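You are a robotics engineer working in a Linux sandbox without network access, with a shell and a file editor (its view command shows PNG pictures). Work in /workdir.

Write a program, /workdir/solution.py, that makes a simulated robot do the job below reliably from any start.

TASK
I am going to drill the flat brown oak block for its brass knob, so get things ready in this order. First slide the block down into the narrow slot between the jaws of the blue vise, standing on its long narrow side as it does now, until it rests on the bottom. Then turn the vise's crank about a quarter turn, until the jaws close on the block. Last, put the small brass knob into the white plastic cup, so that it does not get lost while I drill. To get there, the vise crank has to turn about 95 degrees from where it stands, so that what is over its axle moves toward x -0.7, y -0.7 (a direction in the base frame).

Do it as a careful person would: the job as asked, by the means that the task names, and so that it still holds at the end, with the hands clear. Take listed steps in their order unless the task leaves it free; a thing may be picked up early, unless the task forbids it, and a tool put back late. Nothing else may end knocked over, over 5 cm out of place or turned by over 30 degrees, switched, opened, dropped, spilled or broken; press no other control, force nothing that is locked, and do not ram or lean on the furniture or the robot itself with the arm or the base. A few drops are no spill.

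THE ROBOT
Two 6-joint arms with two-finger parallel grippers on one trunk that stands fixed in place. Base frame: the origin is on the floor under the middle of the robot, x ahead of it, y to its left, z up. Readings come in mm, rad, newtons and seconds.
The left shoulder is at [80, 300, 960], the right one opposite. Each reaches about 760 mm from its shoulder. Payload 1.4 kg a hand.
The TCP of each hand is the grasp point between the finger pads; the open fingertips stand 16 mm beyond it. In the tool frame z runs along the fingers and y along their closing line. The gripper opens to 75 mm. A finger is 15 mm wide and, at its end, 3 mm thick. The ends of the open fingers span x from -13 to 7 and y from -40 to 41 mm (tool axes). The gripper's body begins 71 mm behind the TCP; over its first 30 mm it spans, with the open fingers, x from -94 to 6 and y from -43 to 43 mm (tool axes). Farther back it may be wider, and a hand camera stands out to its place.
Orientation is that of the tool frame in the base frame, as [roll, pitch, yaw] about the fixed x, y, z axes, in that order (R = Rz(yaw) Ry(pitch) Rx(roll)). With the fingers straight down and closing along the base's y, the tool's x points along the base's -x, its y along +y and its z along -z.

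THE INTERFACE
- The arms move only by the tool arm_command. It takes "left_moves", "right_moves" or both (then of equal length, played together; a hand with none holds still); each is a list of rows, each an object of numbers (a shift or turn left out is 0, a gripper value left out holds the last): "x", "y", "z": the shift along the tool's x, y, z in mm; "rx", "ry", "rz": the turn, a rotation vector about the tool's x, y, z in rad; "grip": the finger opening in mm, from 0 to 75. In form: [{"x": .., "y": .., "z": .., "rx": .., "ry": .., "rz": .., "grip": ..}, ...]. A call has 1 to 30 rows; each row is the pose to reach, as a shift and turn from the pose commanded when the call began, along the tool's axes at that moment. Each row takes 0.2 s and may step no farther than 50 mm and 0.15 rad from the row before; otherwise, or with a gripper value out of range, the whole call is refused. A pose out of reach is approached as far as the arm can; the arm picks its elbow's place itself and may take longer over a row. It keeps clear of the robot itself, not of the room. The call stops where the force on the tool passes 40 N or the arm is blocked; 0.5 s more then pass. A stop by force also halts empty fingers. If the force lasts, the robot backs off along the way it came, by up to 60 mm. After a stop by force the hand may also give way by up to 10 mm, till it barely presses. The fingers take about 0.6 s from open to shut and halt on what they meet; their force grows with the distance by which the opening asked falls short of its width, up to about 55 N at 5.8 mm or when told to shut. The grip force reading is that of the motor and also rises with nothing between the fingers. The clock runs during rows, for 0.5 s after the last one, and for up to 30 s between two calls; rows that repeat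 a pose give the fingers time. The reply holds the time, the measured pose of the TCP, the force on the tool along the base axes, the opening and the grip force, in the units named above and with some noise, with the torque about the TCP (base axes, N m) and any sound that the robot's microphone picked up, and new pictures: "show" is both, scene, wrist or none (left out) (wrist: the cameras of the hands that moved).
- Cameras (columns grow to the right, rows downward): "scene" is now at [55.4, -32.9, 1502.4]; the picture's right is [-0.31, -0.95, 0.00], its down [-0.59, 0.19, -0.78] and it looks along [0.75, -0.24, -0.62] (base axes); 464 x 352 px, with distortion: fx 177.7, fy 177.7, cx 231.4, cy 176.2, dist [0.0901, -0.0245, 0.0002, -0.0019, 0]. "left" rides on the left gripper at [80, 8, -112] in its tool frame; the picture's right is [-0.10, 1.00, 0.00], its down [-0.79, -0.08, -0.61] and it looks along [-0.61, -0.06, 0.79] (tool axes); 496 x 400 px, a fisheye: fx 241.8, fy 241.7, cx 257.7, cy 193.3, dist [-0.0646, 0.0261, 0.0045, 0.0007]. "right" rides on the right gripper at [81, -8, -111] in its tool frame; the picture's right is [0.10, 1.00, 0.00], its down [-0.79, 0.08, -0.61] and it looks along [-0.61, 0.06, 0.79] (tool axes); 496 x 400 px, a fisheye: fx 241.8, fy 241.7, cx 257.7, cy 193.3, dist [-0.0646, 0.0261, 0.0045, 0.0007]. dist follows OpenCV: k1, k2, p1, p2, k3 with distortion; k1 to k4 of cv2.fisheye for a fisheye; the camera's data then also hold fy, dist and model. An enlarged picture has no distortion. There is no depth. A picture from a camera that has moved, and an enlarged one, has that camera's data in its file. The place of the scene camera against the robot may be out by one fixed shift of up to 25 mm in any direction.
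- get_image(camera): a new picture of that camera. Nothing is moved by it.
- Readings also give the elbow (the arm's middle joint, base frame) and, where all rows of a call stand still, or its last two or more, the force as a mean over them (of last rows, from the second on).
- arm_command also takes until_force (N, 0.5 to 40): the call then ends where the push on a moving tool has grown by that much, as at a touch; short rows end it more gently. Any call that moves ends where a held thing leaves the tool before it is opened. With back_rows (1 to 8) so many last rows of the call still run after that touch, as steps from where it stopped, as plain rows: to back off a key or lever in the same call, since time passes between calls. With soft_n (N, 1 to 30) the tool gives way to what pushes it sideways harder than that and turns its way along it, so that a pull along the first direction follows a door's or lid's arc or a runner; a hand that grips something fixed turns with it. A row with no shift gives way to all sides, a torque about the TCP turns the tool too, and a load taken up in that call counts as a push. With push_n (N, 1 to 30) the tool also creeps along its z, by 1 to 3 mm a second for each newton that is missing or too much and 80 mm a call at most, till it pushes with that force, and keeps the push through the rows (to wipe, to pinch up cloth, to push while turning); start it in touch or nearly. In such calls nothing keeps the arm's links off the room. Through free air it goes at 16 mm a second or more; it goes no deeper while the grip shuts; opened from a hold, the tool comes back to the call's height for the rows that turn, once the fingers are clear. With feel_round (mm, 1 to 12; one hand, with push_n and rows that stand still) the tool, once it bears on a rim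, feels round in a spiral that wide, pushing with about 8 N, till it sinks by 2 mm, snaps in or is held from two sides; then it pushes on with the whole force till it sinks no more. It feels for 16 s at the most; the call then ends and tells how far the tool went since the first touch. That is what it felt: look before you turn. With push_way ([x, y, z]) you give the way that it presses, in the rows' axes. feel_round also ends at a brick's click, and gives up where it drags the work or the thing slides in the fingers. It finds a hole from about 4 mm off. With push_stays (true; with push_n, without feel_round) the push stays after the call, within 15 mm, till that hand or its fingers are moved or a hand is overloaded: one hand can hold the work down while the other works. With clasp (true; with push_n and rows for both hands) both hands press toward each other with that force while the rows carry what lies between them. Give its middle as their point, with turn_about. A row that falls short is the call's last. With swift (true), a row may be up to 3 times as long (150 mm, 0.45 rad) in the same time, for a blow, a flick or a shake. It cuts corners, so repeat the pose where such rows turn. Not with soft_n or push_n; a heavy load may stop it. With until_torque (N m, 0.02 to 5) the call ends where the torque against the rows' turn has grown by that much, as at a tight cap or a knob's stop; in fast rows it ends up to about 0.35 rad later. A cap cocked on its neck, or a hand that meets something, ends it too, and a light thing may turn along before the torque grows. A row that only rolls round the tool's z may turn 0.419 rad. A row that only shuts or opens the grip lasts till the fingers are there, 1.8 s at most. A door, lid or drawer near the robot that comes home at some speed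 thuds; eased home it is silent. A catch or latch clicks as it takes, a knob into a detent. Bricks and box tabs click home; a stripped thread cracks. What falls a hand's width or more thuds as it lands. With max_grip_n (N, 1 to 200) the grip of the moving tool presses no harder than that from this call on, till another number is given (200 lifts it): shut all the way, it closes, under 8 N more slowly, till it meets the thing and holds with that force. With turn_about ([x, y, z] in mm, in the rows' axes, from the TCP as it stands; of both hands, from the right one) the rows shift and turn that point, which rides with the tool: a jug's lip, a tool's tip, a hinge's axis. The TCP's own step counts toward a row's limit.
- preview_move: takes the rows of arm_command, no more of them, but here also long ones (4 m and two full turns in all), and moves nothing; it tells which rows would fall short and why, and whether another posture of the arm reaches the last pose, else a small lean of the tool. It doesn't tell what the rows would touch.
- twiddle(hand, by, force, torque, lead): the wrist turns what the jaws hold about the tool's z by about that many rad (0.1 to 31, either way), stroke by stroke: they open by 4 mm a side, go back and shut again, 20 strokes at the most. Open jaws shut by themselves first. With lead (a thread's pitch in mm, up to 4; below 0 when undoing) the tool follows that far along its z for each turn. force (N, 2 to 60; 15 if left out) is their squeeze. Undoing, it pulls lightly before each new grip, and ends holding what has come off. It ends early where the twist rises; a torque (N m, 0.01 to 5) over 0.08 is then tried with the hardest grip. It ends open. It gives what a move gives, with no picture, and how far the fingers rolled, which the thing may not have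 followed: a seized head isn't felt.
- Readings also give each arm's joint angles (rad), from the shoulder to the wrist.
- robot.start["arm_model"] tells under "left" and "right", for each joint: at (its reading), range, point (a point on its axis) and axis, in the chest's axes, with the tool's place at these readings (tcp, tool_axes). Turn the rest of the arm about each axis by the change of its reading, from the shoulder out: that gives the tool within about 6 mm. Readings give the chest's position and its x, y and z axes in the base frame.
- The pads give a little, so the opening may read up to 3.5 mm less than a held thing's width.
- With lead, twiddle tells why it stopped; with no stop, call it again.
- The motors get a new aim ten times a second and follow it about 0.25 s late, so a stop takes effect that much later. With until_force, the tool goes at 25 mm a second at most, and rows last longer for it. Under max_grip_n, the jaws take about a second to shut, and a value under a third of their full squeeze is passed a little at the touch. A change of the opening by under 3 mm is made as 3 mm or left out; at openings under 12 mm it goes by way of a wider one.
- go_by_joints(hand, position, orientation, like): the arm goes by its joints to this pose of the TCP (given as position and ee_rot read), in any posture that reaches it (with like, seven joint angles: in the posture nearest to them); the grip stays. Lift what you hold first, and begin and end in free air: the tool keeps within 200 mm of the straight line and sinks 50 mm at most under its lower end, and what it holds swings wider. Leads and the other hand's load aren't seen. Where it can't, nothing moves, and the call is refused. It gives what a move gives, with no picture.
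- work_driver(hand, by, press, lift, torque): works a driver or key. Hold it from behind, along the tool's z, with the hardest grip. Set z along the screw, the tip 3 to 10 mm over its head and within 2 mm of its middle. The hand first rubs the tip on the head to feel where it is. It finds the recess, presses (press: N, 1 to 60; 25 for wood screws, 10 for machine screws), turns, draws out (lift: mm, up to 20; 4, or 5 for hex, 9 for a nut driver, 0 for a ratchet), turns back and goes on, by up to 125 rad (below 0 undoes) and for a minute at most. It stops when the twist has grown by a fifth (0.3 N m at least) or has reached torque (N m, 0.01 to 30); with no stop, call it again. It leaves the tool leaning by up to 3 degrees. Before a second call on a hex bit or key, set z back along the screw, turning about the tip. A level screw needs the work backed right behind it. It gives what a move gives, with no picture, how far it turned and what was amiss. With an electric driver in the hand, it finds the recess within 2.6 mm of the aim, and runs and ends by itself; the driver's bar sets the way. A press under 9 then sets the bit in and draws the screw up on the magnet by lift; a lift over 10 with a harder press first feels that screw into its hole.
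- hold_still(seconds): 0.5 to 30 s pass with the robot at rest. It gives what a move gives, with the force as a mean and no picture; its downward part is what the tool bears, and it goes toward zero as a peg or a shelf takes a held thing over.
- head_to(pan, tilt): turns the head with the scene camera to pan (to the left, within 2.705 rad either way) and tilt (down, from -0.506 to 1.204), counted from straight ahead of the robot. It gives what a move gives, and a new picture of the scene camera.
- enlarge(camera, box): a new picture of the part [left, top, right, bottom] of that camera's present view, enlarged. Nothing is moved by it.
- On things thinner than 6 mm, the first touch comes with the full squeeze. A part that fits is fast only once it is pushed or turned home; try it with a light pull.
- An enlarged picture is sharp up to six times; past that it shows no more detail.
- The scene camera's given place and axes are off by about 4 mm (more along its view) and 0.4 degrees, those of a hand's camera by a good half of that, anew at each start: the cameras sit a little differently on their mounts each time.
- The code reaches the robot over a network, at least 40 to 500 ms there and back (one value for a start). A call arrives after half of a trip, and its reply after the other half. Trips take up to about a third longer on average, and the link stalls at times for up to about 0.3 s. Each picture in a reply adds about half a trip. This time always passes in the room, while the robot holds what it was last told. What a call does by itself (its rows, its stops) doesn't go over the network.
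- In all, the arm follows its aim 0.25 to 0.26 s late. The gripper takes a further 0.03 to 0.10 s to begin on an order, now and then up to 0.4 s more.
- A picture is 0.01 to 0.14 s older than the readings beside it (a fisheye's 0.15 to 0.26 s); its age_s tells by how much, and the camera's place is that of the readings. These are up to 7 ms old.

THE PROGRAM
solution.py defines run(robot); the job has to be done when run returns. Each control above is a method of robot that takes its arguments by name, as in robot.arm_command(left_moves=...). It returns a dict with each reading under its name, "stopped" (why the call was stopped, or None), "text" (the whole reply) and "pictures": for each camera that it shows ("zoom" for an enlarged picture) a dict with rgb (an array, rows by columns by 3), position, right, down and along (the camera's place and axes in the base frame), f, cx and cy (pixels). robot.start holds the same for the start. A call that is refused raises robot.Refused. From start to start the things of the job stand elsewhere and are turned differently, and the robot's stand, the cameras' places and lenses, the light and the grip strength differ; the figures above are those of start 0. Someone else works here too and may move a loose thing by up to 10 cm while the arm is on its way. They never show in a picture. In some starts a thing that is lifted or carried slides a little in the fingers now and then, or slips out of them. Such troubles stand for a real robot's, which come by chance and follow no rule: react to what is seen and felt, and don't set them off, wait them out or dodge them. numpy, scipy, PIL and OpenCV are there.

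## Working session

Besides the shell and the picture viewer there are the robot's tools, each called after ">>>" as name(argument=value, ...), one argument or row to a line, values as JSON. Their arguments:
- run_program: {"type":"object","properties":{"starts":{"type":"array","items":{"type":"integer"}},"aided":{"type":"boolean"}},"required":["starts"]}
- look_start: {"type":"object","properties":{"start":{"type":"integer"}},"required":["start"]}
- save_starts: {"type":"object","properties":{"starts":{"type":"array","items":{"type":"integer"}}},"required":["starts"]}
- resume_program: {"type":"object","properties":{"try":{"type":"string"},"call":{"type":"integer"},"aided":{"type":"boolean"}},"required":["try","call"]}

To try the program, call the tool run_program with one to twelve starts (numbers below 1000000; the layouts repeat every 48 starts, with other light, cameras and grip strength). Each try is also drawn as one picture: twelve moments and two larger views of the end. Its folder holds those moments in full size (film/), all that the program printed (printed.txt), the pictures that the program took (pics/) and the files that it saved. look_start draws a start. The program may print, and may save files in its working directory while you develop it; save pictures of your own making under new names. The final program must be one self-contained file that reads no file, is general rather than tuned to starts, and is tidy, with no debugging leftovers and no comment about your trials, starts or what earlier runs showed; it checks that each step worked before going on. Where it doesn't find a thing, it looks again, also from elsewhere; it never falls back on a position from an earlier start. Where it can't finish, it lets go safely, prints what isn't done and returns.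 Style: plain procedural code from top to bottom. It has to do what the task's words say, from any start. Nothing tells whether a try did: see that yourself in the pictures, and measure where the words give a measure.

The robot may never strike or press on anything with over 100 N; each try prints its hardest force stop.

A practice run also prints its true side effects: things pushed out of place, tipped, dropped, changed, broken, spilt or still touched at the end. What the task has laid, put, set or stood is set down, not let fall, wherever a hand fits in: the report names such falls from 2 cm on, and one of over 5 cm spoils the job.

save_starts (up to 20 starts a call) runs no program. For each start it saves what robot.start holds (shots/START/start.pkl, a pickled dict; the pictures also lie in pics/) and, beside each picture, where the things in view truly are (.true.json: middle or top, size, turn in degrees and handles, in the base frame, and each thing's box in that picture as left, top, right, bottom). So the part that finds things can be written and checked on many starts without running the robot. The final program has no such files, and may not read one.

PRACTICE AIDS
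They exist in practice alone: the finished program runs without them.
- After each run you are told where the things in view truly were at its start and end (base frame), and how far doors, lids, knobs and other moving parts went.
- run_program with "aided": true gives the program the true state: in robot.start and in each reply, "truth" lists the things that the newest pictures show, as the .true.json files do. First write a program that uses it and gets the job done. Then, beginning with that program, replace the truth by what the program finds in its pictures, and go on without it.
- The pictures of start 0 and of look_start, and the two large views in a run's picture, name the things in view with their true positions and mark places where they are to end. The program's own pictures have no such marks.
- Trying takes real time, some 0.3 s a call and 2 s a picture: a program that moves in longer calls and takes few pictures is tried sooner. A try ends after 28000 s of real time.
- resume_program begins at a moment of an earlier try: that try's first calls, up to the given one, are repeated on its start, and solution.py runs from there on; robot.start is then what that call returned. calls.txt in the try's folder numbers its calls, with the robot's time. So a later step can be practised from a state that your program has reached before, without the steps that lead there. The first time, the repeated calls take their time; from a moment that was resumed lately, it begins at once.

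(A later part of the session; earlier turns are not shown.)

```bash
cd /workdir; cat src/a_*.py; cat src/e_arm.py
```

```text
"""Stand the oak block in the vise, turn the crank, put the brass knob into the cup.

Lengths are in mm and angles in rad. A pose is a 4 x 4 matrix.
"""
import itertools

import cv2
import numpy as np
from scipy.ndimage import gaussian_filter1d
from scipy.optimize import least_squares
from scipy.spatial import ConvexHull
from scipy.spatial.transform import Rotation

X, Y, Z = np.eye(3)
inv = np.linalg.inv
norm = np.linalg.norm
rad = np.radians


class Trouble(Exception):
    """A step did not go as planned."""


# ---------------------------------------------------------------- geometry

def shift(x, y=0.0, z=0.0):
    pose = np.eye(4)
    pose[:3, 3] = x if np.ndim(x) else (x, y, z)
    return pose


def turn(vector):
    pose = np.eye(4)
    pose[:3, :3] = cv2.Rodrigues(np.array(vector, float))[0]
    return pose


def turn_of(pose):
    return Rotation.from_matrix(pose[:3, :3]).as_rotvec()


def twist(six):
    return shift(six[:3]) @ turn(six[3:6])


def apply(pose, points):
    return np.asarray(points, float) @ pose[:3, :3].T + pose[:3, 3]


def turned(pose, vector, point=(0, 0, 0)):
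    """The pose turned about one of its own points, by a turn that is given in the outer axes."""
    pivot = apply(pose, point)
    return shift(pivot) @ turn(vector) @ shift(-pivot) @ pose


def heading(vector):
    return np.arctan2(vector[1], vector[0])


def wrap(angle, period=2 * np.pi):
    return (angle + period / 2) % period - period / 2


def between(start, end, share):
    pose = turn(share * turn_of(end @ inv(start))) @ start
    pose[:3, 3] = start[:3, 3] + share * (end[:3, 3] - start[:3, 3])
    return pose


def tool(yaw, pitch):
    """Fingers that close level and lean from straight down by pitch toward the heading yaw."""
    return turn(yaw * Z) @ turn((np.pi - pitch) * Y)


# ---------------------------------------------------------------- the arms

SIDE = {"left": 1, "right": -1}
JOINT_LOW = np.array([-2.57, -1.52, 0.25, -1.52, 0.1, -2.04])
JOINT_HIGH = np.array([3.0, 2.04, 3.04, 1.52, 3.04, 2.04])
JOINT_FRICTION = np.array([4, 10, 11, 8, 6, 5]) / 1000
JOINT_STIFFNESS = np.array([80, 80, 80, 10, 10, 10])
WRIST = np.array([-44, 0, -166.3])
UPPER_ARM, FOREARM = 264, 252.3

# For each arm: error is how far the hand truly lies from its reading (a shift, and a turn about the wrist);
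# lag is how far each joint rests from its command apart from friction; way is the side friction holds it on.
arms = {hand: dict(error=np.zeros(6), lag=np.zeros(6), way=np.zeros(6), held=None) for hand in SIDE}


def chain(hand, q):
    """The places of elbow, end of the forearm and wrist, and the tool's pose, at these joint angles."""
    side = SIDE[hand]
    plane = shift(60, 300 * side, 960) @ turn(-side * q[0] * Z)
    slopes = np.array([np.pi / 2 - q[1], 1.811 - q[1] - q[2], np.pi / 2 - q[1] - q[2] - q[3]])
    links = np.c_[np.cos(slopes), np.zeros(3), np.sin(slopes)] * [[UPPER_ARM], [FOREARM], [74]]
    places = 20 * X + np.cumsum(links, axis=0)
    wrist = turn(-(slopes[2] + np.pi / 2) * Y) @ turn(side * (q[4] - np.pi / 2) * X) @ turn(side * q[5] * Z)
    return apply(plane, places), plane @ shift(places[2]) @ wrist @ turn(np.pi * Y) @ shift(-WRIST)


def read_joints(hand, pose):
    """The joint angles at which the tool reads this pose, and how much reach is left there in mm."""
    side = SIDE[hand]
    wrist = apply(pose, WRIST) - (60, 300 * side, 960)
    local = turn(-heading(wrist) * Z) @ pose
    slope, swing = np.arctan2(local[2, 2], local[0, 2]), np.arcsin(np.clip(local[1, 2], -1, 1))
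    roll = heading((turn(-swing * X) @ turn((slope + np.pi / 2) * Y) @ local @ turn(np.pi * Y))[:3, 0])
    out, up = np.hypot(*wrist[:2]) - 20 - 74 * np.cos(slope), wrist[2] - 74 * np.sin(slope)
    bend = np.arccos(np.clip((out ** 2 + up ** 2 - UPPER_ARM ** 2 - FOREARM ** 2) / (2 * UPPER_ARM * FOREARM), -1, 1))
    lean = np.pi / 2 - np.arctan2(up, out) - np.arctan2(FOREARM * np.sin(bend), UPPER_ARM + FOREARM * np.cos(bend))
    elbow = bend + 1.811 - np.pi / 2
    q = np.array([-side * heading(wrist), lean, elbow, wrap(np.pi / 2 - lean - elbow - slope),
                  np.pi / 2 + side * swing, side * roll])
    room = np.delete(np.minimum(q - JOINT_LOW, JOINT_HIGH - q), 2).min()
    return q, min(UPPER_ARM + FOREARM - np.hypot(out, up), 150 * room)


def from_shoulder(pose):
    """The heading from the right shoulder to a pose."""
    return heading(pose[:3, 3] - (60, -300, 0))


def with_error(pose, error):
    return shift(error[:3]) @ turned(pose, error[3:], WRIST)


def joints_for(hand, pose):
    """Like read_joints, for the pose that the tool is truly to have."""
    return read_joints(hand, with_error(pose, -arms[hand]["error"]))


def tool_at(hand, q):
    return with_error(chain(hand, q)[1], arms[hand]["error"])


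def tool_pose(hand):
    return tool_at(hand, arms[hand]["q"])


def note(reply):
    for hand, arm in arms.items():
        arm["read"] = shift(reply[hand + "_position"]) @ turn(Rotation.from_euler("xyz", reply[hand + "_ee_rot"]).as_rotvec())
        arm["q"] = np.delete(reply[hand + "_joint angles"], 2)
        arm["opening"] = reply[hand + "_gripper_width"]
        arm["force"] = np.array(reply[hand + "_contact_force"])
    return reply


def forget_held(hand):
    name, seat = arms[hand]["held"]
    arms[hand]["held"], world[name] = None, tool_pose(hand) @ seat
    return name


def row_of(step):
    return dict(zip(("x", "y", "z", "rx", "ry", "rz"), np.r_[step[:3, 3], turn_of(step)].tolist()))


def force_lag(hand, q, point, force):
    """How far the joints have to be commanded ahead for a point of the tool to exert a force."""
    here = apply(chain(hand, q)[1], point)
    levers = np.array([apply(chain(hand, q + 1e-4 * axis)[1], point) - here for axis in np.eye(6)]) / 1e-4
    return levers @ force / 1000 / JOINT_STIFFNESS


def send(robot, hand, commands, **options):
    """Command joint angles one after another. Raises Trouble if the robot stops on the way."""
    arm = arms[hand]
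    poses = [arm["command"]]
    for q in commands:
        start, end = poses[-1], chain(hand, np.clip(q, JOINT_LOW, JOINT_HIGH))[1]
        rows = int(max(norm((end - start)[:3, 3]) / 45, norm(turn_of(inv(start) @ end)) / 0.14)) + 1
        poses += [between(start, end, (row + 1) / rows) for row in range(rows)]
    for first in range(1, len(poses), 30):
        batch = poses[first:first + 30]
        rows = [row_of(inv(arm["command"]) @ pose) for pose in batch]
        stopped = note(robot.arm_command(**{hand + "_moves": rows}, **options))["stopped"]
        arm["command"] = arm["read"] if stopped else batch[-1]
        if stopped:
            arm["lag"], arm["way"] = np.zeros(6), np.zeros(6)
        if arm["held"] and (arm["opening"] < 8 or "left the tool" in (stopped or "")):
            raise Trouble(f"the {forget_held(hand)} has slipped out of the fingers")
        if stopped:
            raise Trouble(stopped)


def follow(robot, hand, path, free=True, **options):
    """Move through joint angles, commanding ahead for load and friction. In free air the lag is learnt anew."""
    arm = arms[hand]
    commands = []
    for step, q in zip(np.diff([arm["q"]] + list(path), axis=0), path):
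        arm["way"] = np.clip(arm["way"] + step / 0.003, -1, 1)
        commands.append(np.clip(q + arm["lag"] + JOINT_FRICTION * arm["way"], JOINT_LOW, JOINT_HIGH))
    send(robot, hand, commands, **options)
    if free:
        arm["lag"] = np.clip(commands[-1] - arm["q"] - JOINT_FRICTION * arm["way"], -0.1, 0.1)


def move(robot, hand, goal, step=25, within=3.0, tries=2, free=True, **options):
    """Take the tool straight to a pose, and correct until it reads within so many mm of it."""
    for _ in range(tries):
        start = tool_pose(hand)
        rows = int(max(norm((goal - start)[:3, 3]), 250 * norm(turn_of(inv(start) @ goal))) / step) + 1
        path = [joints_for(hand, between(start, goal, (row + 1) / rows)) for row in range(rows)]
        if path[-1][1] < -6:
            raise Trouble("a pose is out of the arm's reach")
        follow(robot, hand, [q for q, _ in path], free, **options)
        miss = inv(goal) @ tool_pose(hand)
        if max(norm(miss[:3, 3]), 80 * norm(turn_of(miss))) < within:
            break


def set_grip(robot, hand, opening, **options):
    arm = arms[hand]
    if note(robot.arm_command(**{hand + "_moves": [{"grip": float(opening)}]}, **options))["stopped"]:
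        arm["command"] = arm["read"]
    return arm["opening"]


def open_fingers(robot, hand, opening):
    for _ in range(4):
        if set_grip(robot, hand, opening) > opening - 4:
            return
    raise Trouble("the fingers do not open")


# ---------------------------------------------------------------- keeping clear

def hand_balls(hand, opening):
    """Balls (x, y, z, radius) that enclose fingers, gripper and camera."""
    finger = [(-3, 1, 10, 7), (-5, 3, -4, 11), (-7, 6, -24, 13), (-26, 6, -24, 13),
              (-8, 9, -48, 15), (-42, 9, -44, 15), (-76, 9, -54, 16)]
    balls = [(x, side * (opening / 2 + y), z, r) for x, y, z, r in finger for side in (-1, 1)]
    balls += [(x, y, -82, 19) for x in (-11, -44, -77) for y in (-42, 0, 42)]
    balls += [(-44, 0, -130, 42), (-44, 0, -170, 45), (-95, 0, -125, 24), (20, 0, -125, 12), (50, 0, -125, 12)]
    return np.array(balls + [(82, 8 * SIDE[hand], -117, 16)], float)


def obstacles(apart=(), bench=True):
    """Boxes (inverse pose, low corner, high corner) round the furniture and the things that are known."""
    top = BENCH_IN_VISE
    fixed = [((-61, -55, 7), (61, 55, JAW_TOP)), ((-69, -34, -58), (134, 34, 29)),
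             ((0, -72, top), (156, 72, top + 18)), ((-173, -11, -39), (-60, 11, -17))]
    if bench:
        fixed += [((BENCH_EDGE, -1200, top - 42), (700, 120, top)), ((-15, -1200, -900), (700, 120, top)),
                  ((270, -1200, top), (700, 120, top + 230)), ((-130, 135, -900), (700, 700, top + 15))]
    boxes = [(inv(world["vise"]), low, high) for low, high in fixed]
    loose = {"crank": [((-224, -11, 64), (-158, 11, 86)), ((-170, -6, 0), (-157, 6, 70))],
             "block": [(-BLOCK_HALF, BLOCK_HALF)], "knob": [((-15, -15, -14), (15, 15, 14))],
             "cup": [((-42, -24, -50), (42, 24, 50)), ((-24, -42, -50), (24, 42, 50)), ((-34, -34, -50), (34, 34, 50))]}
    boxes += [(inv(world[name]), low, high) for name in loose if name in world and name not in apart
              for low, high in loose[name]]
    return [np.array(part, float) for part in zip(*boxes)]


def gap(points, boxes):
    """Each point's distance from the nearest box."""
    poses, low, high = boxes
    local = points @ poses[:, :3, :3].transpose(0, 2, 1) + poses[:, None, :3, 3]
    return norm(np.maximum(np.maximum(low[:, None] - local, local - high[:, None]), 0), axis=2).min(axis=0)


def clearance(hand, q, boxes, opening=75, fingers=True):
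    """How far hand and forearm stay from the boxes at these joint angles."""
    places, pose = chain(hand, q)
    balls = hand_balls(hand, opening)[0 if fingers else 14:]
    links = np.vstack([np.linspace(places[0], places[1], 4), places[1:].mean(axis=0)]) + arms[hand]["error"][:3]
    points = np.vstack([apply(with_error(pose, arms[hand]["error"]), balls[:, :3]), links])
    return (gap(points, boxes) - np.r_[balls[:, 3], np.full(len(links), 45)]).min()


def leeway(hand, poses, boxes, **hand_state):
    """The least of clearance and spare reach over some poses."""
    least = np.inf
    for pose in poses:
        q, spare = joints_for(hand, pose)
        least = min(least, spare if spare < 0 else min(spare, clearance(hand, q, boxes, **hand_state)))
    return least


def travel(robot, hand, goal):
    """Go to joint angles by a way that is raised as far as it takes to pass well clear of everything."""
    start, boxes = arms[hand]["q"], obstacles()
    ways = []
    for rise in (0, 0.08, 0.16, 0.26, 0.38):
        lift = np.array([0, -rise, 0, rise, 0, 0])
        stops = [start, start + lift, goal + lift, goal] if rise else [start, goal]
        path = np.vstack([np.linspace(a, b, int(np.abs((b - a) * (1.5, 1.3, 1, 0.7, 0.7, 0.6)).max() / 0.075) + 2)[1:]
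                          for a, b in zip(stops, stops[1:])])
        room = np.array([clearance(hand, q, boxes) for q in path])
        ways.append((np.maximum(45 - room, 0).max() + 0.1 * np.maximum(45 - room, 0).sum() + 10 * rise, path))
    follow(robot, hand, min(ways, key=lambda way: way[0])[1])


def park_pose(hand):
    return shift(230, 520 * SIDE[hand], 1050) @ tool(0.9 * SIDE[hand], 0.3)


def is_parked(hand):
    return norm((arms[hand]["read"] - park_pose(hand))[:3, 3]) < 60


def park(robot, hand):
    if not is_parked(hand):
        travel(robot, hand, read_joints(hand, park_pose(hand))[0])


def withdraw(robot, hand, rise, back):
    """Take the hand up, then back along its fingers, and park it."""
    start = tool_pose(hand)
    raised = shift(rise * Z) @ start @ shift(0, 0, -0.3 * rise)
    poses = [between(start, raised, share) for share in (0.25, 0.5, 0.75, 1)]
    poses += [raised @ shift(0, 0, -share * back) for share in (0.15, 0.35, 0.65, 1)]
    follow(robot, hand, [joints_for(hand, pose)[0] for pose in poses])
    park(robot, hand)


def raise_and_park_both(robot):
    if is_parked("left") and is_parked("right"):
        return
    rises = {hand + "_moves": [row_of(shift(arm["read"][2, :3] * rise)) for rise in (40, 80, 120, 150)]
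             for hand, arm in arms.items()}
    robot.arm_command(**rises)
    for hand, arm in arms.items():
        arm["command"] = park_pose(hand)
        angles = Rotation.from_matrix(arm["command"][:3, :3]).as_euler("xyz")
        if note(robot.go_by_joints(hand=hand, position=arm["command"][:3, 3].tolist(), orientation=angles.tolist()))["stopped"]:
            arm["command"] = arm["read"]


# ---------------------------------------------------------------- looking with a hand's camera

BENCH_TOP = [box(COVER, (BENCH_EDGE, -1000, BENCH_IN_VISE - 40), (600, 110, BENCH_IN_VISE - 1))]


def sight(robot, hand, name, first=False, overhead=False):
    """Fit a thing and the vise in the hand's picture, and with overhead in the head camera's too.

    This corrects the hand's error and the thing's pose, or how it sits in the hand if it is held.
    Returns whether the thing was seen about where it was expected; if not, nothing is changed.
    """
    arm = arms[hand]
    carried, seat = arm["held"] or (None, None)
    views = [view_of(robot.get_image(camera=hand)["pictures"][hand])]
    mount, read = inv(arm["read"]) @ views[0]["pose"], chain(hand, arm["q"])[1]
    if overhead:
        views.append(close_up(robot, [tool_pose(hand)[:3, 3], world["vise"][:3, 3] + 30 * Z], 75))
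    others = [key for key in ("block", "knob", "cup") if key != name and (key in world or key == carried)]
    shapes = [SHAPES[name], VISE, hand_shape(arm["opening"]), BENCH_TOP] + [covering(SHAPES[key]) for key in others]

    def layout(x):
        pose = with_error(read, arm["error"] + x[:6])
        if name == carried:
            thing = pose @ twist(x[6:]) @ seat
        elif name == "crank":
            thing = shift(x[6:9]) @ world[name] @ turn(x[9] * X)
        else:
            thing = shift(x[6:9]) @ turned(world[name], x[9] * Z * has_heading(name, world[name]))
        rest = [pose @ seat if key == carried else world[key] for key in others]
        return [pose @ mount] + [view["pose"] for view in views[1:]], [thing, world["vise"], pose, world["vise"]] + rest

    spread = [14, 14, 14, 0.05, 0.05, 0.05] if first else [4, 4, 4, 0.015, 0.015, 0.015]
    if name == carried:
        spread += [6, 1.5, 6, 0.025, 0.2, 0.025] if first else [4, 1.5, 4, 0.025, 0.08, 0.025]
    else:
        spread += [0.7, 0.7, 0.7, 0.03] if name == "crank" else [3, 3, 1.5, 0.03]
    x, support = fit(views, shapes, layout, spread, blurs=(8, 4) if first else (5,))
    cameras, poses = layout(x)
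    vise_shows = np.sum(outline(views[0], shapes, inv(cameras[0]) @ np.array(poses))["body"] == 1) > 30
    thing, vise = max(support[0, 0], support[:, 0].mean()), support[0, 1]
    if (thing < 0.6 or vise < 0.4) if vise_shows else thing < 0.7:
        return False
    arm["error"] = arm["error"] + x[:6]
    if name == carried:
        arm["held"] = name, inv(poses[2]) @ poses[0]
    else:
        world[name] = poses[0]
    return True


def must_see(robot, hand, name, first=False, overhead=False):
    if not (sight(robot, hand, name, first, overhead) or sight(robot, hand, name, True, overhead)):
        raise Trouble(f"the {name} is not where it was")


def close_in(robot, hand, name, poses, opening):
    """Bring the open hand through three poses that are given from a thing, and look at the thing from each."""
    far, near, last = poses
    set_grip(robot, hand, opening)
    travel(robot, hand, joints_for(hand, world[name] @ far)[0])
    must_see(robot, hand, name, first=True)
    move(robot, hand, world[name] @ near)
    must_see(robot, hand, name)
    for _ in range(3):
        move(robot, hand, world[name] @ last, step=12, within=1.5, tries=3)
        must_see(robot, hand, name)
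        if norm((inv(world[name] @ last) @ tool_pose(hand))[:3, 3]) < 2.2:
            break


def eye_over_bench(robot, swing):
    """Hold the right hand high over the bench. Returns its camera's view, placed by the vise if that shows."""
    toward = from_shoulder(world["vise"] @ shift(120, -280)) + swing
    pose = shift(60, -300, bench_height() + 200) @ turn(toward * Z) @ shift(380) @ tool(-swing, 0.45)
    travel(robot, "right", joints_for("right", pose)[0])
    view = view_of(robot.get_image(camera="right")["pictures"]["right"])

    def correction(x):
        return with_error(arms["right"]["read"], x) @ inv(arms["right"]["read"])

    x, support = fit([view], [VISE], lambda x: ([correction(x) @ view["pose"]], [world["vise"]]), [14] * 3 + [0.05] * 3)
    x = x if support[0, 0] > 0.4 else arms["right"]["error"]
    return dict(view, pose=correction(x) @ view["pose"], correction=correction(x), hand="right")


def find_on_bench(robot, name):
    """Look for a loose thing with the head, again more closely, and then with the hand from two sides."""
    if search_bench(robot, name) or search_bench(robot, name, parts=3):
        return
    found = any(search_bench(robot, name, eye_over_bench(robot, swing), parts=3) for swing in (-0.3, 0.3))
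    park(robot, "right")
    if not found:
        raise Trouble(f"the {name} is not to be seen")
```

```bash
cd /workdir; cat src/f_block.py src/g_crank.py
```

```text
# ---------------------------------------------------------------- holding things in the right hand

WEIGHTS = {"block": 1.5, "knob": 0.8}


def held_pose():
    return tool_pose("right") @ arms["right"]["held"][1]


def bear(share):
    """Allow for the hand taking up (1) or being relieved of (-1) the weight of what it holds."""
    arm = arms["right"]
    name, seat = arm["held"]
    arm["lag"] = arm["lag"] + force_lag("right", arm["q"], seat[:3, 3], share * WEIGHTS[name] * Z)


def grasp(robot, name, narrowest, widest):
    arm = arms["right"]
    if not narrowest < set_grip(robot, "right", 0, max_grip_n=200) < widest:
        raise Trouble(f"the fingers did not close on the {name}")
    pose, thing = tool_pose("right"), world.pop(name)
    if name == "block":
        thing = turned(thing, wrap(heading(pose[:3, 1]) - heading(thing[:3, 1])) * Z)
    seat = inv(pose) @ thing
    seat[1, 3] = 0
    arm["held"], arm["taken at"] = (name, seat), pose @ seat
    bear(1)


def carry(robot, goal, **options):
    move(robot, "right", goal @ inv(arms["right"]["held"][1]), **options)


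def set_down(robot, place):
    """Lower the held thing onto its place until that bears it."""
    carry(robot, shift(5 * Z) @ place, step=8, within=2)
    bear(-1)
    carry(robot, shift(-3 * Z) @ place, step=3, tries=1, free=False)


def let_go(robot, opening=55):
    open_fingers(robot, "right", opening)
    forget_held("right")


# ---------------------------------------------------------------- the block

END_GRIP = shift(-44, 0, 31.5)
# Places across the slot and slants in it, from flush with the fixed jaw to the one that takes the least reach.
SEATS = [(7, 0), (3, 0), (0, 0), (-4, 0), (-2.5, rad(2)), (-1.2, rad(4)), (0, rad(6))]
FLOOR_HALF = 19


def ends_of(block):
    """The standing block's two level frames, x along its length."""
    return [shift(block[:3, 3]) @ turn((heading(block[:3, 0]) + half) * Z) for half in (0, np.pi)]


def in_slot(short, height, across=0.0, askew=0.0):
    """The block's pose so far short of the slot's middle, so high over its floor and so far toward the fixed jaw."""
    return world["vise"] @ shift(across, -short, BLOCK_HALF[2] + height) @ turn((np.pi / 2 - askew) * Z)


def slot_grip():
    """The tool's pose on the block with which the arm reaches the slot: level, on the top strip of the near end."""
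    grips = [END_GRIP @ tool(0, rad(pitch)) for pitch in (88, 92, 96)]
    return max(grips, key=lambda grip: min(read_joints("right", in_slot(8, 0) @ grip)[1], 15))


def approach_of(grip):
    """Poses relative to the block on the way to a grip: two to look from, and the grip."""
    if grip[2, 2] > -0.2:
        return [shift(-85, 0, 35) @ grip, shift(-45, 0, 3) @ grip, grip]
    return [shift(0, 0, 55) @ grip @ shift(0, 0, -45), shift(0, 0, 20) @ grip @ shift(0, 0, -30), grip]


def opening_for(grip):
    return min(75, 58 + 40 * abs(heading(grip[:3, 2])))


def grip_leeway(block, grip):
    poses = [block @ pose for pose in approach_of(grip)] + [shift(25 * Z) @ block @ grip]
    return leeway("right", poses, obstacles(["block"]), opening=opening_for(grip))


def block_room(poses):
    """How far the standing block stays from the vise and the other things at these poses."""
    corners = [(x, y, -20) for x in (-50, -25, 0, 25, 50) for y in (-15, 15)]
    return gap(np.vstack([apply(pose, corners) for pose in poses]), obstacles(["block"], bench=False)).min()


def slanting_grip():
    """The rating of the best slanting grip on the block's top, the block's frame for it, and the grip."""
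    grips = [(-np.inf, None, None)]
    for end, askew, pitch, back in itertools.product(ends_of(world["block"]), rad((0, 10, -10, 20, -20, 30, -30)),
                                                     rad((20, 30, 40, 48, 55, 62)), (0, 12, 25, 38)):
        grip = shift(-back, 0, 22) @ tool(askew, pitch)
        if joints_for("right", end @ grip)[1] > 5:
            grips.append((min(grip_leeway(end, grip), 20) - 30 * abs(askew) - 0.05 * back, end, grip))
    return best_of(grips)


def turning_place(end, grip):
    """Where to set the block down from a slanting grip so that the level grip fits."""
    vise, level, boxes = world["vise"], slot_grip(), obstacles(["block"])
    square = turned(grip, -heading(grip[:3, 2]) * Z)
    here = inv(vise) @ end
    places = []
    for along, yaw in itertools.product(np.arange(-380, -140, 20), rad((-10, 5, 20, 35, 45))):
        place = vise @ shift(30, along, here[2, 3]) @ turn(yaw * Z)
        way = [shift(20 * Z) @ between(end, place, share) for share in (0.25, 0.5, 0.75)] + [place]
        room = min(grip_leeway(place, level), grip_leeway(place, square) + 5, block_room(way),
                   leeway("right", [pose @ square for pose in way], boxes) + 10)
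        places.append((min(room, 25) - 0.03 * abs(along - here[1, 3]) - 4 * norm(turn_of(inv(end) @ place)), place))
    return best_of(places)[1]


def take_block(robot, end, grip):
    world["block"] = end
    close_in(robot, "right", "block", approach_of(grip), opening_for(grip))
    grasp(robot, "block", 26, 33)


def turn_block(robot, end, grip):
    """Lift the block a little and stand it so that one end faces the arm."""
    place = turning_place(end, grip)
    take_block(robot, end, grip)
    carry(robot, shift(20 * Z) @ ends_of(held_pose())[0], step=10, tries=1)
    carry(robot, shift(20 * Z) @ place, step=18, tries=1)
    must_see(robot, "right", "block", overhead=True)
    set_down(robot, place)
    let_go(robot)
    withdraw(robot, "right", 50, 30)


def pushing_plan():
    """The block's frame, and the closed hand's poses from it, that swing the block's +x end away from the arm."""
    plans = []
    for end, pitch in itertools.product(ends_of(world["block"]), rad((45, 52, 60))):
        radial = wrap(from_shoulder(end) - heading(end[:3, 0]))
        side = np.sign(radial)
        swung = [turned(np.eye(4), side * angle * Z, (-22, 0, 0)) for angle in rad((0, 15, 30, 45))]
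        hand = shift(0, 0, -10) @ tool(radial, pitch) @ shift(5, 0, -16)
        start = shift(38, -side * 32) @ hand
        approach = [shift(0, 0, 50) @ start @ shift(0, 0, -45), shift(0, 0, 15) @ start @ shift(0, 0, -20), start]
        stroke = [shift(apply(pose, (38, -side * 15, 0))) @ hand for pose in swung]
        room = min(leeway("right", [end @ pose for pose in approach + stroke], obstacles(["block"]), opening=0),
                   block_room([end @ pose for pose in swung]))
        plans.append((min(room, 15) - 10 * abs(radial), end, approach, stroke))
    return best_of(plans)


def push_block_round(robot):
    """Swing a block that stands broadside to the arm, with a low push of the fingertips near one end."""
    rating, world["block"], approach, stroke = pushing_plan()
    if rating < -18:
        raise Trouble("the block can't be reached where it stands")
    close_in(robot, "right", "block", approach, 0)
    path = [world["block"] @ pose for pose in approach[-1:] + stroke]
    follow(robot, "right", [joints_for("right", between(a, b, share))[0] for a, b in zip(path, path[1:])
                            for share in (0.25, 0.5, 0.75, 1)], free=False)
    move(robot, "right", path[1], step=10, tries=1)
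    withdraw(robot, "right", 70, 20)


def spare_reach(block):
    return joints_for("right", block @ inv(arms["right"]["held"][1]))[1]


def nearest_in_reach(least, height, *seat):
    """The block's pose at this height that is as little short of the slot's middle as the arm allows."""
    poses = [in_slot(short, height, *seat) for short in range(least, 80, 2)]
    return next((pose for pose in poses if spare_reach(pose) > 4), poses[-1])


def align_in_slot(robot, least, height, within):
    for _ in range(4):
        goal = nearest_in_reach(least, height)
        carry(robot, goal, step=10, within=within / 2)
        must_see(robot, "right", "block", overhead=True)
        corners = apply(inv(goal) @ held_pose(), [(x, 0, -BLOCK_HALF[2]) for x in (-50, 50)])
        if np.abs(corners[:, 1]).max() < within:
            return
    if np.abs(corners[:, 1]).max() > 2 * within:
        raise Trouble("the block can't be lined up with the slot")


def seat_in_slot(robot):
    """Bring the block's middle over the slot's short floor, and lower it until it rests there."""
    for _ in range(4):
        seat = next((seat for seat in SEATS if spare_reach(in_slot(4, 5, *seat)) > 4), SEATS[-1])
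        carry(robot, nearest_in_reach(0, 6, *seat), step=5, tries=1, free=False)
        must_see(robot, "right", "block", overhead=True)
        if abs((inv(in_slot(0, 0)) @ held_pose())[0, 3]) < FLOOR_HALF - 9:
            break
    bear(-1)
    for depth in (3, 6, 9):
        carry(robot, nearest_in_reach(0, -depth, *seat), step=3, tries=1, free=False)
        must_see(robot, "right", "block", overhead=True)
        along, _, height = (inv(in_slot(0, 0)) @ held_pose())[:3, 3]
        if height < 2.5 and abs(along) < FLOOR_HALF - 3:
            return
    if height > 8 or abs(along) > FLOOR_HALF - 3:
        raise Trouble("the block does not come to rest on the slot's floor")


def slide_into_slot(robot):
    start = ends_of(held_pose())[0]
    over = in_slot(110, JAW_TOP + 14)
    carry(robot, shift(0, 0, 40) @ start, step=12, tries=1)
    carry(robot, shift(0, 0, over[2, 3] - start[2, 3]) @ start, step=20, tries=1)
    carry(robot, over, step=20)
    must_see(robot, "right", "block", first=True, overhead=True)
    align_in_slot(robot, 35, JAW_TOP + 10, 2.5)
    align_in_slot(robot, 20, 40, 3)
    align_in_slot(robot, 0, 14, 3)
    seat_in_slot(robot)
    let_go(robot)
    withdraw(robot, "right", 20, 70)


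def block_is_in_slot(robot):
    """Whether the head camera sees the block standing on the bottom of the slot."""
    view = close_up(robot, world["vise"][:3, 3] + 30 * Z, 110)
    support, pose = best_of(fit_level(view, "block", in_slot(short, 0, across), (4, 4, 2, 0.05))
                            for short in (0, 12) for across in (-2, 4))
    along, across, height = (inv(in_slot(0, 0)) @ pose)[:3, 3]
    if support < 0.7 or abs(along) > FLOOR_HALF + 3 or abs(across) > 10 or abs(height) > 6:
        return False
    world["block"] = pose
    return True


def block_into_vise(robot):
    """One go at the block: stand it in the slot, or else make it easier to take. Returns whether it is in."""
    if block_is_in_slot(robot):
        return True
    find_on_bench(robot, "block")
    if abs(world["block"][2, 2]) < 0.9:
        raise Trouble("the block has fallen over")
    grip = slot_grip()
    end = max(ends_of(world["block"]), key=lambda end: grip_leeway(end, grip))
    if grip_leeway(end, grip) > 12:
        take_block(robot, end, grip)
        slide_into_slot(robot)
        return block_is_in_slot(robot)
    rating, end, grip = slanting_grip()
    if rating > 0 or rating > pushing_plan()[0] + 10:
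        turn_block(robot, end, grip)
    else:
        push_block_round(robot)
    return False


# ---------------------------------------------------------------- the crank

CRANK_TURN, CRANK_SLACK = rad(95), rad(6)
CRANK_PULL, CRANK_DRAG = 24, 3
HANDLE = shift(-196, 0, CRANK_RADIUS)


def look_at_crank(robot):
    """Note the crank's pose as the head camera sees it, and return its angle from straight up."""
    for margin in (50, 110):
        view = close_up(robot, apply(world["vise"], [(-190, -90, -110), (-190, 90, 60)]), margin)
        support, angle = best_of(crank_in(view, guess) for guess in rad(np.arange(-180, 180, 30)))
        if support > 0.6:
            world["crank"] = crank_pose(world["vise"], angle)
            return wrap(angle)
    raise Trouble("the crank is not to be seen")


def hand_angle():
    """How far round the crank's axle the left hand is from straight above it."""
    _, y, z = (inv(world["vise"] @ AXLE) @ tool_pose("left"))[:3, 3]
    return np.arctan2(-y, z)


def crank_grip(start, end):
    """The left tool's pose on the crank, fingers along the handle, that the arm can keep through the turn."""
    boxes = obstacles(["crank"])
    grips = []
    for pitch, roll in itertools.product(rad((75, 68, 60)), rad((-35, -45, -55))):
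        grip = HANDLE @ turn(roll * X) @ tool(0, pitch)
        poses = [crank_pose(world["vise"], angle) @ grip for angle in np.linspace(start, end, 5)]
        poses += [poses[0] @ shift(0, 0, -60), poses[-1] @ shift(0, 0, -60)]
        fold = max(joints_for("left", pose)[0][2] for pose in poses)
        grips.append((min(leeway("left", poses, boxes, opening=50), 200 * (2.95 - fold), 20), grip))
    return best_of(grips)[1]


def lead_handle(robot, grip, angles, shares):
    """Lead the handle through these angles, with these shares of the pull along it and of the lean into its drag."""
    path = []
    for angle, share in np.broadcast(angles, shares):
        crank = crank_pose(world["vise"], angle)
        q = joints_for("left", crank @ grip)[0]
        path.append(q + force_lag("left", q, (0, 0, 0), -share * crank[:3, :3] @ (CRANK_PULL, CRANK_DRAG, 0)))
    follow(robot, "left", path, free=False)


def wind(robot, grip, goal):
    """Turn the gripped crank on. A steady pull takes up the spindle's play, so that the jaw follows without jumping."""
    start = hand_angle()
    end = max(start, goal - rad(3))
    ramp = np.linspace(0, 1, 7)
    lead_handle(robot, grip, start, ramp[1:])
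    lead_handle(robot, grip, np.linspace(start, end, int((end - start) / rad(1.6)) + 2)[1:], 1)
    lead_handle(robot, grip, end, ramp[-2::-1])


def nudge(robot, grip, goal):
    """Push a shaking crank on in short steps, with its handle loose between the fingers."""
    aim = hand_angle()
    while aim < goal + rad(10) and hand_angle() < goal - rad(8):
        lead_handle(robot, grip, aim + rad(np.arange(1, 7)), 0)
        aim += rad(6)


def turn_crank(robot, goal):
    """One go at the crank, unless it is there already. Returns whether it has reached the goal angle."""
    arm, angle = arms["left"], look_at_crank(robot)
    if wrap(goal - angle) < CRANK_SLACK:
        return True
    grip = crank_grip(angle, goal)
    close_in(robot, "left", "crank", [grip @ shift(0, 0, -back) for back in (95, 50, 0)], 60)
    if not 17 < set_grip(robot, "left", 0, max_grip_n=200) < 25:
        raise Trouble("the fingers did not close on the crank's handle")
    grip, lag = inv(crank_pose(world["vise"], hand_angle())) @ tool_pose("left"), arm["lag"]
    for _ in range(4):
        try:
            wind(robot, grip, goal)
            break
        except Trouble as stop:
            arm["lag"] = lag
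            if "blocked" not in str(stop):
                open_fingers(robot, "left", 29)
                nudge(robot, grip, goal)
                break
    open_fingers(robot, "left", 55)
    world["crank"] = crank_pose(world["vise"], hand_angle())
    move(robot, "left", shift(-70 * world["vise"][:3, 0]) @ tool_pose("left"), step=12, tries=1)
    park(robot, "left")
    return wrap(goal - look_at_crank(robot)) < CRANK_SLACK
```

```bash
cd /workdir; cat src/h_knob.py src/z_run.py hooks.py; cat src/d_scene.py
```

```text
# ---------------------------------------------------------------- the knob

PINCH = np.array([3, 0, 12])
KNOB_OPENING, CUP_OPENING = 56, 42


def knob_poses():
    """The tool's poses, from the knob, on the way to a pinch of its thick part: as steep as the arm can reach."""
    knob = world["knob"]
    pinch = apply(knob, (0, 0, -6)) if knob[2, 2] > 0.9 else apply(knob, (0, 0, -5)) * (1, 1, 0) + (knob[2, 3] + 5.5) * Z
    plans = []
    for askew, pitch in itertools.product(rad((0, 15, -15, 30, -30, 45, -45)), rad((25, 32, 39, 46, 52))):
        grip = shift(pinch) @ tool(from_shoulder(knob) + askew, pitch) @ shift(-PINCH)
        poses = [shift(rise * Z) @ grip @ shift(0, 0, -back) for rise, back in ((70, 40), (25, 15), (4, 0), (0, 0))]
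        room = min(leeway("right", poses, obstacles(["knob"]), fingers=False),
                   leeway("right", poses, obstacles(["knob"], bench=False), opening=KNOB_OPENING))
        oblique = abs(knob[:3, 2] @ grip[:3, 1] * (knob[:3, 2] @ np.cross(Z, grip[:3, 1])))
        plans.append((min(room, 22) - 10 * abs(askew) - 5 * pitch - 25 * oblique, [inv(knob) @ pose for pose in poses]))
    rating, poses = best_of(plans)
    if rating < -20:
        raise Trouble("the knob can't be gripped where it is")
    return poses


def take_knob(robot):
    *approach, grip = knob_poses()
    close_in(robot, "right", "knob", approach, KNOB_OPENING)
    move(robot, "right", world["knob"] @ grip, step=8, within=1.5, free=False)
    must_see(robot, "right", "knob")
    grasp(robot, "knob", 10, 38)
    move(robot, "right", shift(25 * Z) @ tool_pose("right"), step=8, tries=1)


def room_in_cup(pose):
    """How far the hand stays from the cup's wall, for a pose from the cup's middle."""
    balls = hand_balls("right", CUP_OPENING)
    x, y, z = apply(pose, balls[:, :3]).T
    wall = np.clip(z, -50, 50)
    return (np.hypot(np.hypot(x, y) - 39 - 0.06 * wall, z - wall) - balls[:, 3]).min()


def cup_entry():
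    """The tool's poses, from the cup, over the rim and as deep inside as the hand fits."""
    cup, boxes = world["cup"], obstacles(["cup"])
    entries = []
    for pitch, ahead in itertools.product(rad(np.arange(20, 91, 5)), (0, 5, 10)):
        over = shift(0, 0, 50 + 32) @ turn(from_shoulder(cup) * Z) @ shift(ahead) @ tool(0, pitch) @ shift(-PINCH)
        if room_in_cup(over) > 8:
            poses = (shift(0, 0, -depth) @ over for depth in range(0, 100, 4))
            inside = list(itertools.takewhile(lambda pose: room_in_cup(pose) > 7, poses))[-1]
            room = leeway("right", [cup @ over, cup @ inside], boxes)
            if room > 5:
                entries.append((2 * min(room, 15) - inside[2, 3] - 0.3 * ahead, (over, inside)))
    if not entries:
        raise Trouble("the cup is out of reach")
    return best_of(entries)[1]


def lower_into_cup(robot):
    over, inside = cup_entry()
    start, goal = tool_pose("right"), world["cup"] @ over
    before = shift(-70 * turn(from_shoulder(goal) * Z)[:3, 0] + 15 * Z) @ goal
    if leeway("right", [between(start, before, share) for share in (0.2, 0.4, 0.6, 0.8)], obstacles(), opening=35) < 20:
        raised = before.copy()
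        raised[:3, 3] = start[0, 3], start[1, 3], before[2, 3] + 15
        move(robot, "right", raised, step=18, tries=1)
    move(robot, "right", before, step=18)
    must_see(robot, "right", "cup", first=True)
    over, inside = cup_entry()
    move(robot, "right", world["cup"] @ over, step=15, within=2)
    must_see(robot, "right", "cup")
    move(robot, "right", world["cup"] @ between(over, inside, 0.6), step=8, within=2)
    move(robot, "right", world["cup"] @ inside, step=6, tries=1)
    if norm((held_pose() - world["cup"])[:2, 3]) > 22:
        raise Trouble("the knob is not over the cup's opening")
    bear(-1)
    let_go(robot, CUP_OPENING)
    move(robot, "right", shift(15 * Z) @ world["cup"] @ over, step=10, tries=1)
    move(robot, "right", before, tries=1)
    park(robot, "right")


def knob_is_in_cup(robot):
    """Whether the knob was last known within the cup's rim, and is not to be seen on the bench."""
    last = world.pop("knob", None)
    find_on_bench(robot, "cup")
    if last is None or norm((last - world["cup"])[:2, 3]) > 35 or search_bench(robot, "knob"):
        return False
    world["knob"] = last
    return True


def knob_into_cup(robot):
    """One go at the knob, unless it is in the cup already. Returns whether it is in."""
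    if knob_is_in_cup(robot):
        return True
    if not arms["right"]["held"]:
        find_on_bench(robot, "knob")
        take_knob(robot)
    lower_into_cup(robot)
    return knob_is_in_cup(robot)


# ---------------------------------------------------------------- the job

def put_back(robot):
    """Set what the right hand holds down where it was taken from."""
    place, here = arms["right"]["taken at"], held_pose()
    near = norm((here - place)[:2, 3]) < 40 or here[2, 3] < place[2, 3] + 35
    height = place[2, 3] + 20 if near else in_slot(0, JAW_TOP + 14)[2, 3]
    for pose in (here, place):
        goal = shift(0, 0, height - pose[2, 3]) @ pose @ inv(arms["right"]["held"][1])
        while joints_for("right", goal)[1] < 0:
            goal = shift(-5 * world["vise"][:3, 1]) @ goal
        move(robot, "right", goal, step=15, tries=1)
    set_down(robot, place)
    let_go(robot)


def clear_hands(robot, keep):
    """Back out of the work and park. The hand sets down what it holds unless that is the thing to keep."""
    for hand, arm in arms.items():
        if arm["held"] and arm["held"][0] != keep:
            put_back(robot)
        if not is_parked(hand):
            if not arm["held"]:
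                open_fingers(robot, hand, max(arm["opening"], 50))
            withdraw(robot, hand, 40 if hand == "right" else 0, 70)
        if not arm["held"]:
            arm["error"] = np.zeros(6)


def recover(robot, keep=None):
    for _ in range(3):
        try:
            return clear_hands(robot, keep)
        except (Trouble, robot.Refused) as trouble:
            print("While clearing the hands:", trouble)


def persist(robot, step, tries):
    """Repeat a step until it reports success."""
    for left in range(tries - 1, -1, -1):
        try:
            if step(robot):
                return True
        except (Trouble, robot.Refused) as trouble:
            print("Trouble:", trouble)
            recover(robot, keep="knob" if left else None)
    return False


def survey(robot):
    raise_and_park_both(robot)
    find_vise(robot)
    world["crank goal"] = look_at_crank(robot) + CRANK_TURN
    for name in ("cup", "knob"):
        search_bench(robot, name)
    return True


def run(robot):
    note(robot.start)
    for arm in arms.values():
        arm["command"] = arm["read"]
    steps = [("the block is not in the vise", block_into_vise, 9),
             ("the crank is not turned", lambda robot: turn_crank(robot, world["crank goal"]), 4),
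             ("the knob is not in the cup", knob_into_cup, 6)]
    if persist(robot, survey, 3):
        while steps and persist(robot, *steps[0][1:]):
            steps.pop(0)
    undone = [complaint for complaint, _, _ in steps]
    if not undone and not block_is_in_slot(robot):
        undone = ["the block is no longer in the vise"]
    print("Not done: " + ", ".join(undone) + "." if undone else "Done.")

# ---- DEV HOOKS
import time as _time, traceback as _tb
np.set_printoptions(suppress=True,precision=1,linewidth=200)
TR={}; NOW=[0]; NC=[0]; LAST={}
class Spy:
    def __init__(s,r): s.r=r; s.start=r.start; s.Refused=r.Refused; s.take(r.start)
    def take(s,x):
        t=x.get('truth')
        if t:
            for y in (t.get('things',t) if isinstance(t,dict) else t): TR[y['name']]=dict(y,t=x.get('t',NOW[0]))
        NOW[0]=x.get('t',NOW[0])
        if x.get('stopped'): P('STOP',x['stopped'][:110])
        return x
    def __getattr__(s,k):
        def f(**a): NC[0]+=1; return s.take(getattr(s.r,k)(**a))
        return f
LOG=[]
def P(*a):
    LOG.append('%5.1f c%d '%(NOW[0],NC[0])+' '.join(str(x) for x in a)); open('log.txt','a').write(LOG[-1]+'\n')
def tv():
    t=TR['vise jaws']; v=np.array(t['top'],float)
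    for c in [(731.3,-66.4),(731.3,4.3),(695.9,-31.1),(766.6,39.6)]:
        if norm(v[:2]-c)<2: v[:2]=c
    return shift(v)@turn(rad(t['yaw']+90)*Z)
KEY={'block':'oak block','knob':'cabinet knob','cup':'oil measuring cup'}
def belief(name):
    h=arms['right']['held']; p=held_pose() if h and h[0]==name else world.get(name)
    if p is None: return '-'
    q=inv(world['vise'])@p
    if name=='crank': return 'angle %.1f'%np.degrees(turn_of(q)[0])+(' true %s jaw %s'%(TR['vise crank']['now'],TR.get('vise jaw',{}).get('now')) if 'vise crank' in TR else '')
    s='%s'%q[:3,3]+(' yaw %.1f tilt %.1f'%(np.degrees(wrap(heading(q[:3,0])-np.pi/2,np.pi)),np.degrees(np.arccos(min(1,abs(q[2,2]))))) if name=='block' else '')
    t=TR.get(KEY[name])
    if t and 'vise jaws' in TR:
        s+=' | true %s'%apply(inv(tv()),t['centre'])+(' yaw %.0f tilt %.0f'%(np.degrees(wrap(rad(t['yaw'])-heading(tv()[:3,1]),np.pi)),t.get('tilt',0)) if name=='block' else '')+(' old' if NOW[0]-t['t']>1.5 else '')
    return s
def draw(v,shapes,poses,cam):
    im=np.asarray(v['rgb'])[:,:,::-1].copy(); m=outline(v,shapes,inv(cam)@np.array(poses),5)
    if len(m['body']):
        o,g=edge_offsets(v,m,2.5)
        for u,k in zip(m['pixel'],g&(abs(o)<2)): cv2.circle(im,(int(round(u[0]*4)),int(round(u[1]*4))),4,(0,255,0) if k else (0,0,255),-1,cv2.LINE_AA,2)
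    return im
_fit=fit
def fit(views,shapes,layout,*a,**k):
    x,s=_fit(views,shapes,layout,*a,**k); LAST.update(views=views,shapes=shapes,lay=layout(x),x=x,s=s); return x,s
def snap(tag):
    for i,(v,c) in enumerate(zip(LAST['views'],LAST['lay'][0])): cv2.imwrite('o%03d_%s%d.png'%(NC[0],tag,i),draw(v,LAST['shapes'],LAST['lay'][1],c))
def hook(name,after=None,before=None):
    if name not in globals(): return
    g=globals()[name]
    def f(*a,**k):
        if before: before(*a,**k)
        try: r=g(*a,**k)
        except Trouble as e:
            if not getattr(e,'told',0): P('TROUBLE in',name,str(e)[:80]); e.told=1
            raise
        if after: after(r,*a,**k)
        return r
    globals()[name]=f
def _sight(r,robot,hand,name,*a,**k):
    e=arms[hand]['error']; P('sight' if r else 'NOSIGHT',name,'sup',' '.join('%.2f'%x for x in LAST['s'][:,:2].ravel()),'d',LAST['x'][:3],'err',e[:3],np.degrees(e[3:]),belief(name)); snap(name)
def _move(r,robot,hand,goal,**k):
    m=tool_pose(hand); P('  move',apply(inv(world['vise']),goal[:3,3]).round(),'miss',inv(world['vise'])[:3,:3]@(m-goal)[:3,3],'%.1f'%np.degrees(norm(turn_of(inv(m)@goal))),'lag',(1000*arms[hand]['lag']).round(),'F',arms[hand]['force'].round())
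hook('sight',_sight); hook('move',_move)
hook('search_bench',lambda r,robot,name,*a,**k:P('find',name,r,belief(name)))
hook('block_is_in_slot',lambda r,robot:P('inslot',r,'%.2f'%LAST['s'][0,0],belief('block')))
hook('push_block_round',None,lambda robot:P('PUSH'))
hook('set_grip',lambda r,robot,hand,o,**k:P('grip',o,'->',r))
hook('travel',lambda r,robot,hand,q:P('travel',hand,(1000*(q-arms[hand]['q'])).round()))
hook('turning_place',lambda r,e,g:P('plan askew %.0f pitch %.0f back %.0f to'%(np.degrees(heading(g[:3,2])),np.degrees(np.arccos(-g[2,2])),-g[0,3]),(inv(world['vise'])@r)[:3,3]))
hook('look_at_crank',lambda r,robot:P('crank',belief('crank')))
hook('wind',lambda r,robot,grip,goal:P('wound read %.1f'%np.degrees(hand_angle()),belief('crank')))
hook('take_knob')
GT=[0]
def _g(r,robot,name,*a): GT[0]=NOW[0]
hook('grasp',_g)
def _fg(hand):
    if arms[hand]['opening']<33 and not(arms[hand]['opening']>31):
        n=arms[hand]['held'][0]; P('SLIP',n,'%.1f s after grip'%(NOW[0]-GT[0]),belief(n)); print(LOG[-1][:130])
hook('forget_held',None,_fg)
hook('let_go',lambda r,*a,**k:P('released'))
for _n in ('take_block','slide_into_slot','block_into_vise','survey','turn_crank','knob_into_cup','turn_block','lower_into_cup','clear_hands'): hook(_n)
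_run=run
def run(robot):
    robot=Spy(robot)
    try: _run(robot)
    except Exception: P(_tb.format_exc()[-900:]); print('CRASH',LOG[-1][-150:].replace('\n',' '))
    P('end'); print('t %.0f calls %d'%(NOW[0],NC[0]),'; '.join(l.replace('stopped in ','').replace('the force on the tool passed its limit at','')[:75] for l in LOG if 'STOP' in l)[:300])

# ---------------------------------------------------------------- finding things

BENCH_GUESS = 880
WORK_AREA = ((-60, -640), (340, -50))
# The ways a thing can rest: its turn, the height of its middle, and how many headings 30 degrees apart differ.
STANCES = {"block": [(np.eye(4), 37.5, 6), (turn(np.pi / 2 * X), 15, 6), (turn(np.pi / 2 * Y), 50, 6)],
           "knob": [(np.eye(4), 13.5, 1), (turn(np.pi * X), 13.5, 1), (turn(rad(109) * Y), 13.5, 12)],
           "cup": [(np.eye(4), 50, 1)]}
SHAPES = {"vise": VISE, "crank": CRANK, "block": BLOCK, "knob": KNOB, "cup": CUP}
world = {}


def crank_pose(vise, angle):
    return vise @ AXLE @ turn(angle * X)


def on_plane(view, pixels, height):
    """Where the rays through pixels meet a level plane."""
    flat = (np.asarray(pixels, float) - (view["cx"], view["cy"])) / view["f"]
    rays = np.concatenate([flat, np.ones(flat.shape[:-1] + (1,))], axis=-1)
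    for _ in range(0 if view.get("dist") is None else 6):
        rays[..., :2] += 0.8 * (pixels - project(view, rays)) / view["f"]
    rays = rays @ view["pose"][:3, :3].T
    eye = view["pose"][:3, 3]
    return eye + rays * ((height - eye[2]) / np.minimum(rays[..., 2:], -1e-3))


def spots(view, look, size, height, allowed, count):
    """The places on a level plane where a patch of this look and about this size stands out most."""
    rows, columns = view["shade"].shape[:2]
    places = on_plane(view, np.dstack(np.meshgrid(np.arange(columns), np.arange(rows))), height)
    blur = 0.25 * size * view["f"] / (1.3 * (view["pose"][2, 3] - height))
    image = view["maps"][look]
    contrast = cv2.GaussianBlur(image, (0, 0), blur) - cv2.GaussianBlur(image, (0, 0), 2.5 * blur)
    peaks = (contrast == cv2.dilate(contrast, np.ones((2 * int(blur) + 3,) * 2))) & (contrast > 0.05) & allowed(places)
    return places[peaks][np.argsort(-contrast[peaks])[:count]]


def close_up(robot, points, margin, eye=None):
    """An enlarged picture that shows these points with a margin in mm, from the head unless another view is given."""
    eye = eye or world["scene"]
    local = apply(inv(eye["pose"]), np.atleast_2d(points))
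    pixels = project(eye, local)
    size = np.array(eye["shade"].shape[1::-1])
    half = np.ptp(pixels, axis=0) / 2 + margin * eye["f"] / norm(local, axis=1).mean()
    half = size * np.clip((half / size).max(), 0.085, 0.5)
    middle = np.clip((pixels.min(axis=0) + pixels.max(axis=0)) / 2, half, size - half)
    corners = [int(value) for value in np.r_[middle - half, middle + half]]
    view = view_of(robot.enlarge(camera=eye.get("hand", "scene"), box=corners)["pictures"]["zoom"])
    view["pose"] = eye.get("correction", np.eye(4)) @ view["pose"]
    return view


def look_toward(robot, pan, tilt=0.7):
    world["scene"] = view_of(robot.head_to(pan=float(pan), tilt=tilt)["pictures"]["scene"])


def has_heading(name, pose):
    return name not in ("knob", "cup") or abs(pose[2, 2]) < 0.9


def fit_level(view, name, pose, spread, **stages):
    """Fit a thing that may shift and turn about the vertical. Returns its support and its pose."""
    others = [key for key in SHAPES if key in world and key != name]
    shapes = [SHAPES[name]] + [covering(SHAPES[key]) for key in others]
    fixed = [world[key] for key in others]

    def placed(x):
        return shift(x[:3]) @ turned(pose, x[3] * Z * has_heading(name, pose))

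    x, support = fit([view], shapes, lambda x: ([view["pose"]], [placed(x)] + fixed), spread, **stages)
    return support[0, 0], placed(x)


def best_of(fits):
    return max(fits, key=lambda found: found[0], default=(0, None))


def vise_in(view, spot):
    guesses = [shift(spot) @ turn((heading(spot) + yaw) * Z) @ shift(-20, 0, 5) for yaw in rad(np.arange(-100, 101, 20))]
    support, pose = best_of(fit_level(view, "vise", guess, (20, 20, 10, 0.15), blurs=(8,), reaches=(6, 4))
                            for guess in guesses)
    return fit_level(view, "vise", pose, (10, 10, 12, 0.05), blurs=(4,))


def crank_in(view, guess):
    """The support for the crank near this angle from straight up, and its angle."""
    def layout(x):
        return [view["pose"]], [crank_pose(world["vise"] @ shift(x[1:]), guess + x[0]), world["vise"]]

    x, support = fit([view], [CRANK, covering(VISE)], layout, (0.25, 3, 0.7, 0.7), blurs=(5,), reaches=(4, 3, 2))
    return support[0, 0], guess + x[0]


def find_vise(robot):
    for pan in (0, 0.7, -0.7):
        look_toward(robot, pan)
        for spot in spots(world["scene"], BLUE, 150, BENCH_GUESS + 75, lambda p: norm(p[..., :2], axis=-1) < 1100, 3):
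            support, pose = vise_in(close_up(robot, spot, 190), spot)
            if support < 0.55:
                continue
            look_toward(robot, heading(apply(pose, (0, -150, 0)) - (50, 0, 0)))
            view = close_up(robot, apply(pose, [(-225, 0, 50), (-225, -80, -30), (150, 0, 0)]), 70)
            support, pose = fit_level(view, "vise", pose, (10, 10, 12, 0.05))
            if support >= 0.55:
                world["vise"] = pose
                return
    raise Trouble("the vise is not to be seen")


def bench_height():
    return world["vise"][2, 3] + BENCH_IN_VISE


def in_work_area(places):
    local = apply(inv(world["vise"]), places)[..., :2]
    return np.all((local > WORK_AREA[0]) & (local < WORK_AREA[1]), axis=-1)


def thing_in(view, name, spot):
    """Fit a loose thing that stands on the bench about where the ray to spot passes."""
    pixel = project(view, apply(inv(view["pose"]), spot))
    guesses = [shift(on_plane(view, pixel, bench_height() + height)) @ turn(rad(30 * step) * Z) @ lie
               for lie, height, headings in STANCES[name] for step in range(headings)]
    reach = 8 if name == "knob" else 18
    fits = [fit_level(view, name, guess, (reach, reach, 1.5, 0.25), blurs=(8,), reaches=(6, 4)) for guess in guesses]
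    fits.sort(key=lambda found: -found[0])
    return best_of(fit_level(view, name, pose, (4, 4, 2, 0.1), blurs=(), reaches=(4, 3, 2)) for _, pose in fits[:6])


def search_bench(robot, name, eye=None, parts=1):
    """Look for a loose thing all over the bench, in so many close-ups, and note its pose. Returns whether it was found."""
    world.pop(name, None)
    look, size, height = {"block": (OAK, 70, 35), "knob": (BRASS, 28, 13), "cup": (WHITE, 90, 50)}[name]
    (near, right), (far, left) = WORK_AREA
    cuts = np.linspace(left, right, parts + 1)
    found = []
    for strip in zip(cuts, cuts[1:]):
        corners = apply(world["vise"], [(x, y, BENCH_IN_VISE + 40) for x in (near, far) for y in strip])
        for spot in spots(close_up(robot, corners, 10, eye), look, size, bench_height() + height, in_work_area, 5):
            if best_of(found)[0] < 0.8:
                found.append(thing_in(close_up(robot, spot, 100, eye), name, spot))
    support, pose = best_of(found)
    if support > 0.65:
        world[name] = pose
    return name in world
```

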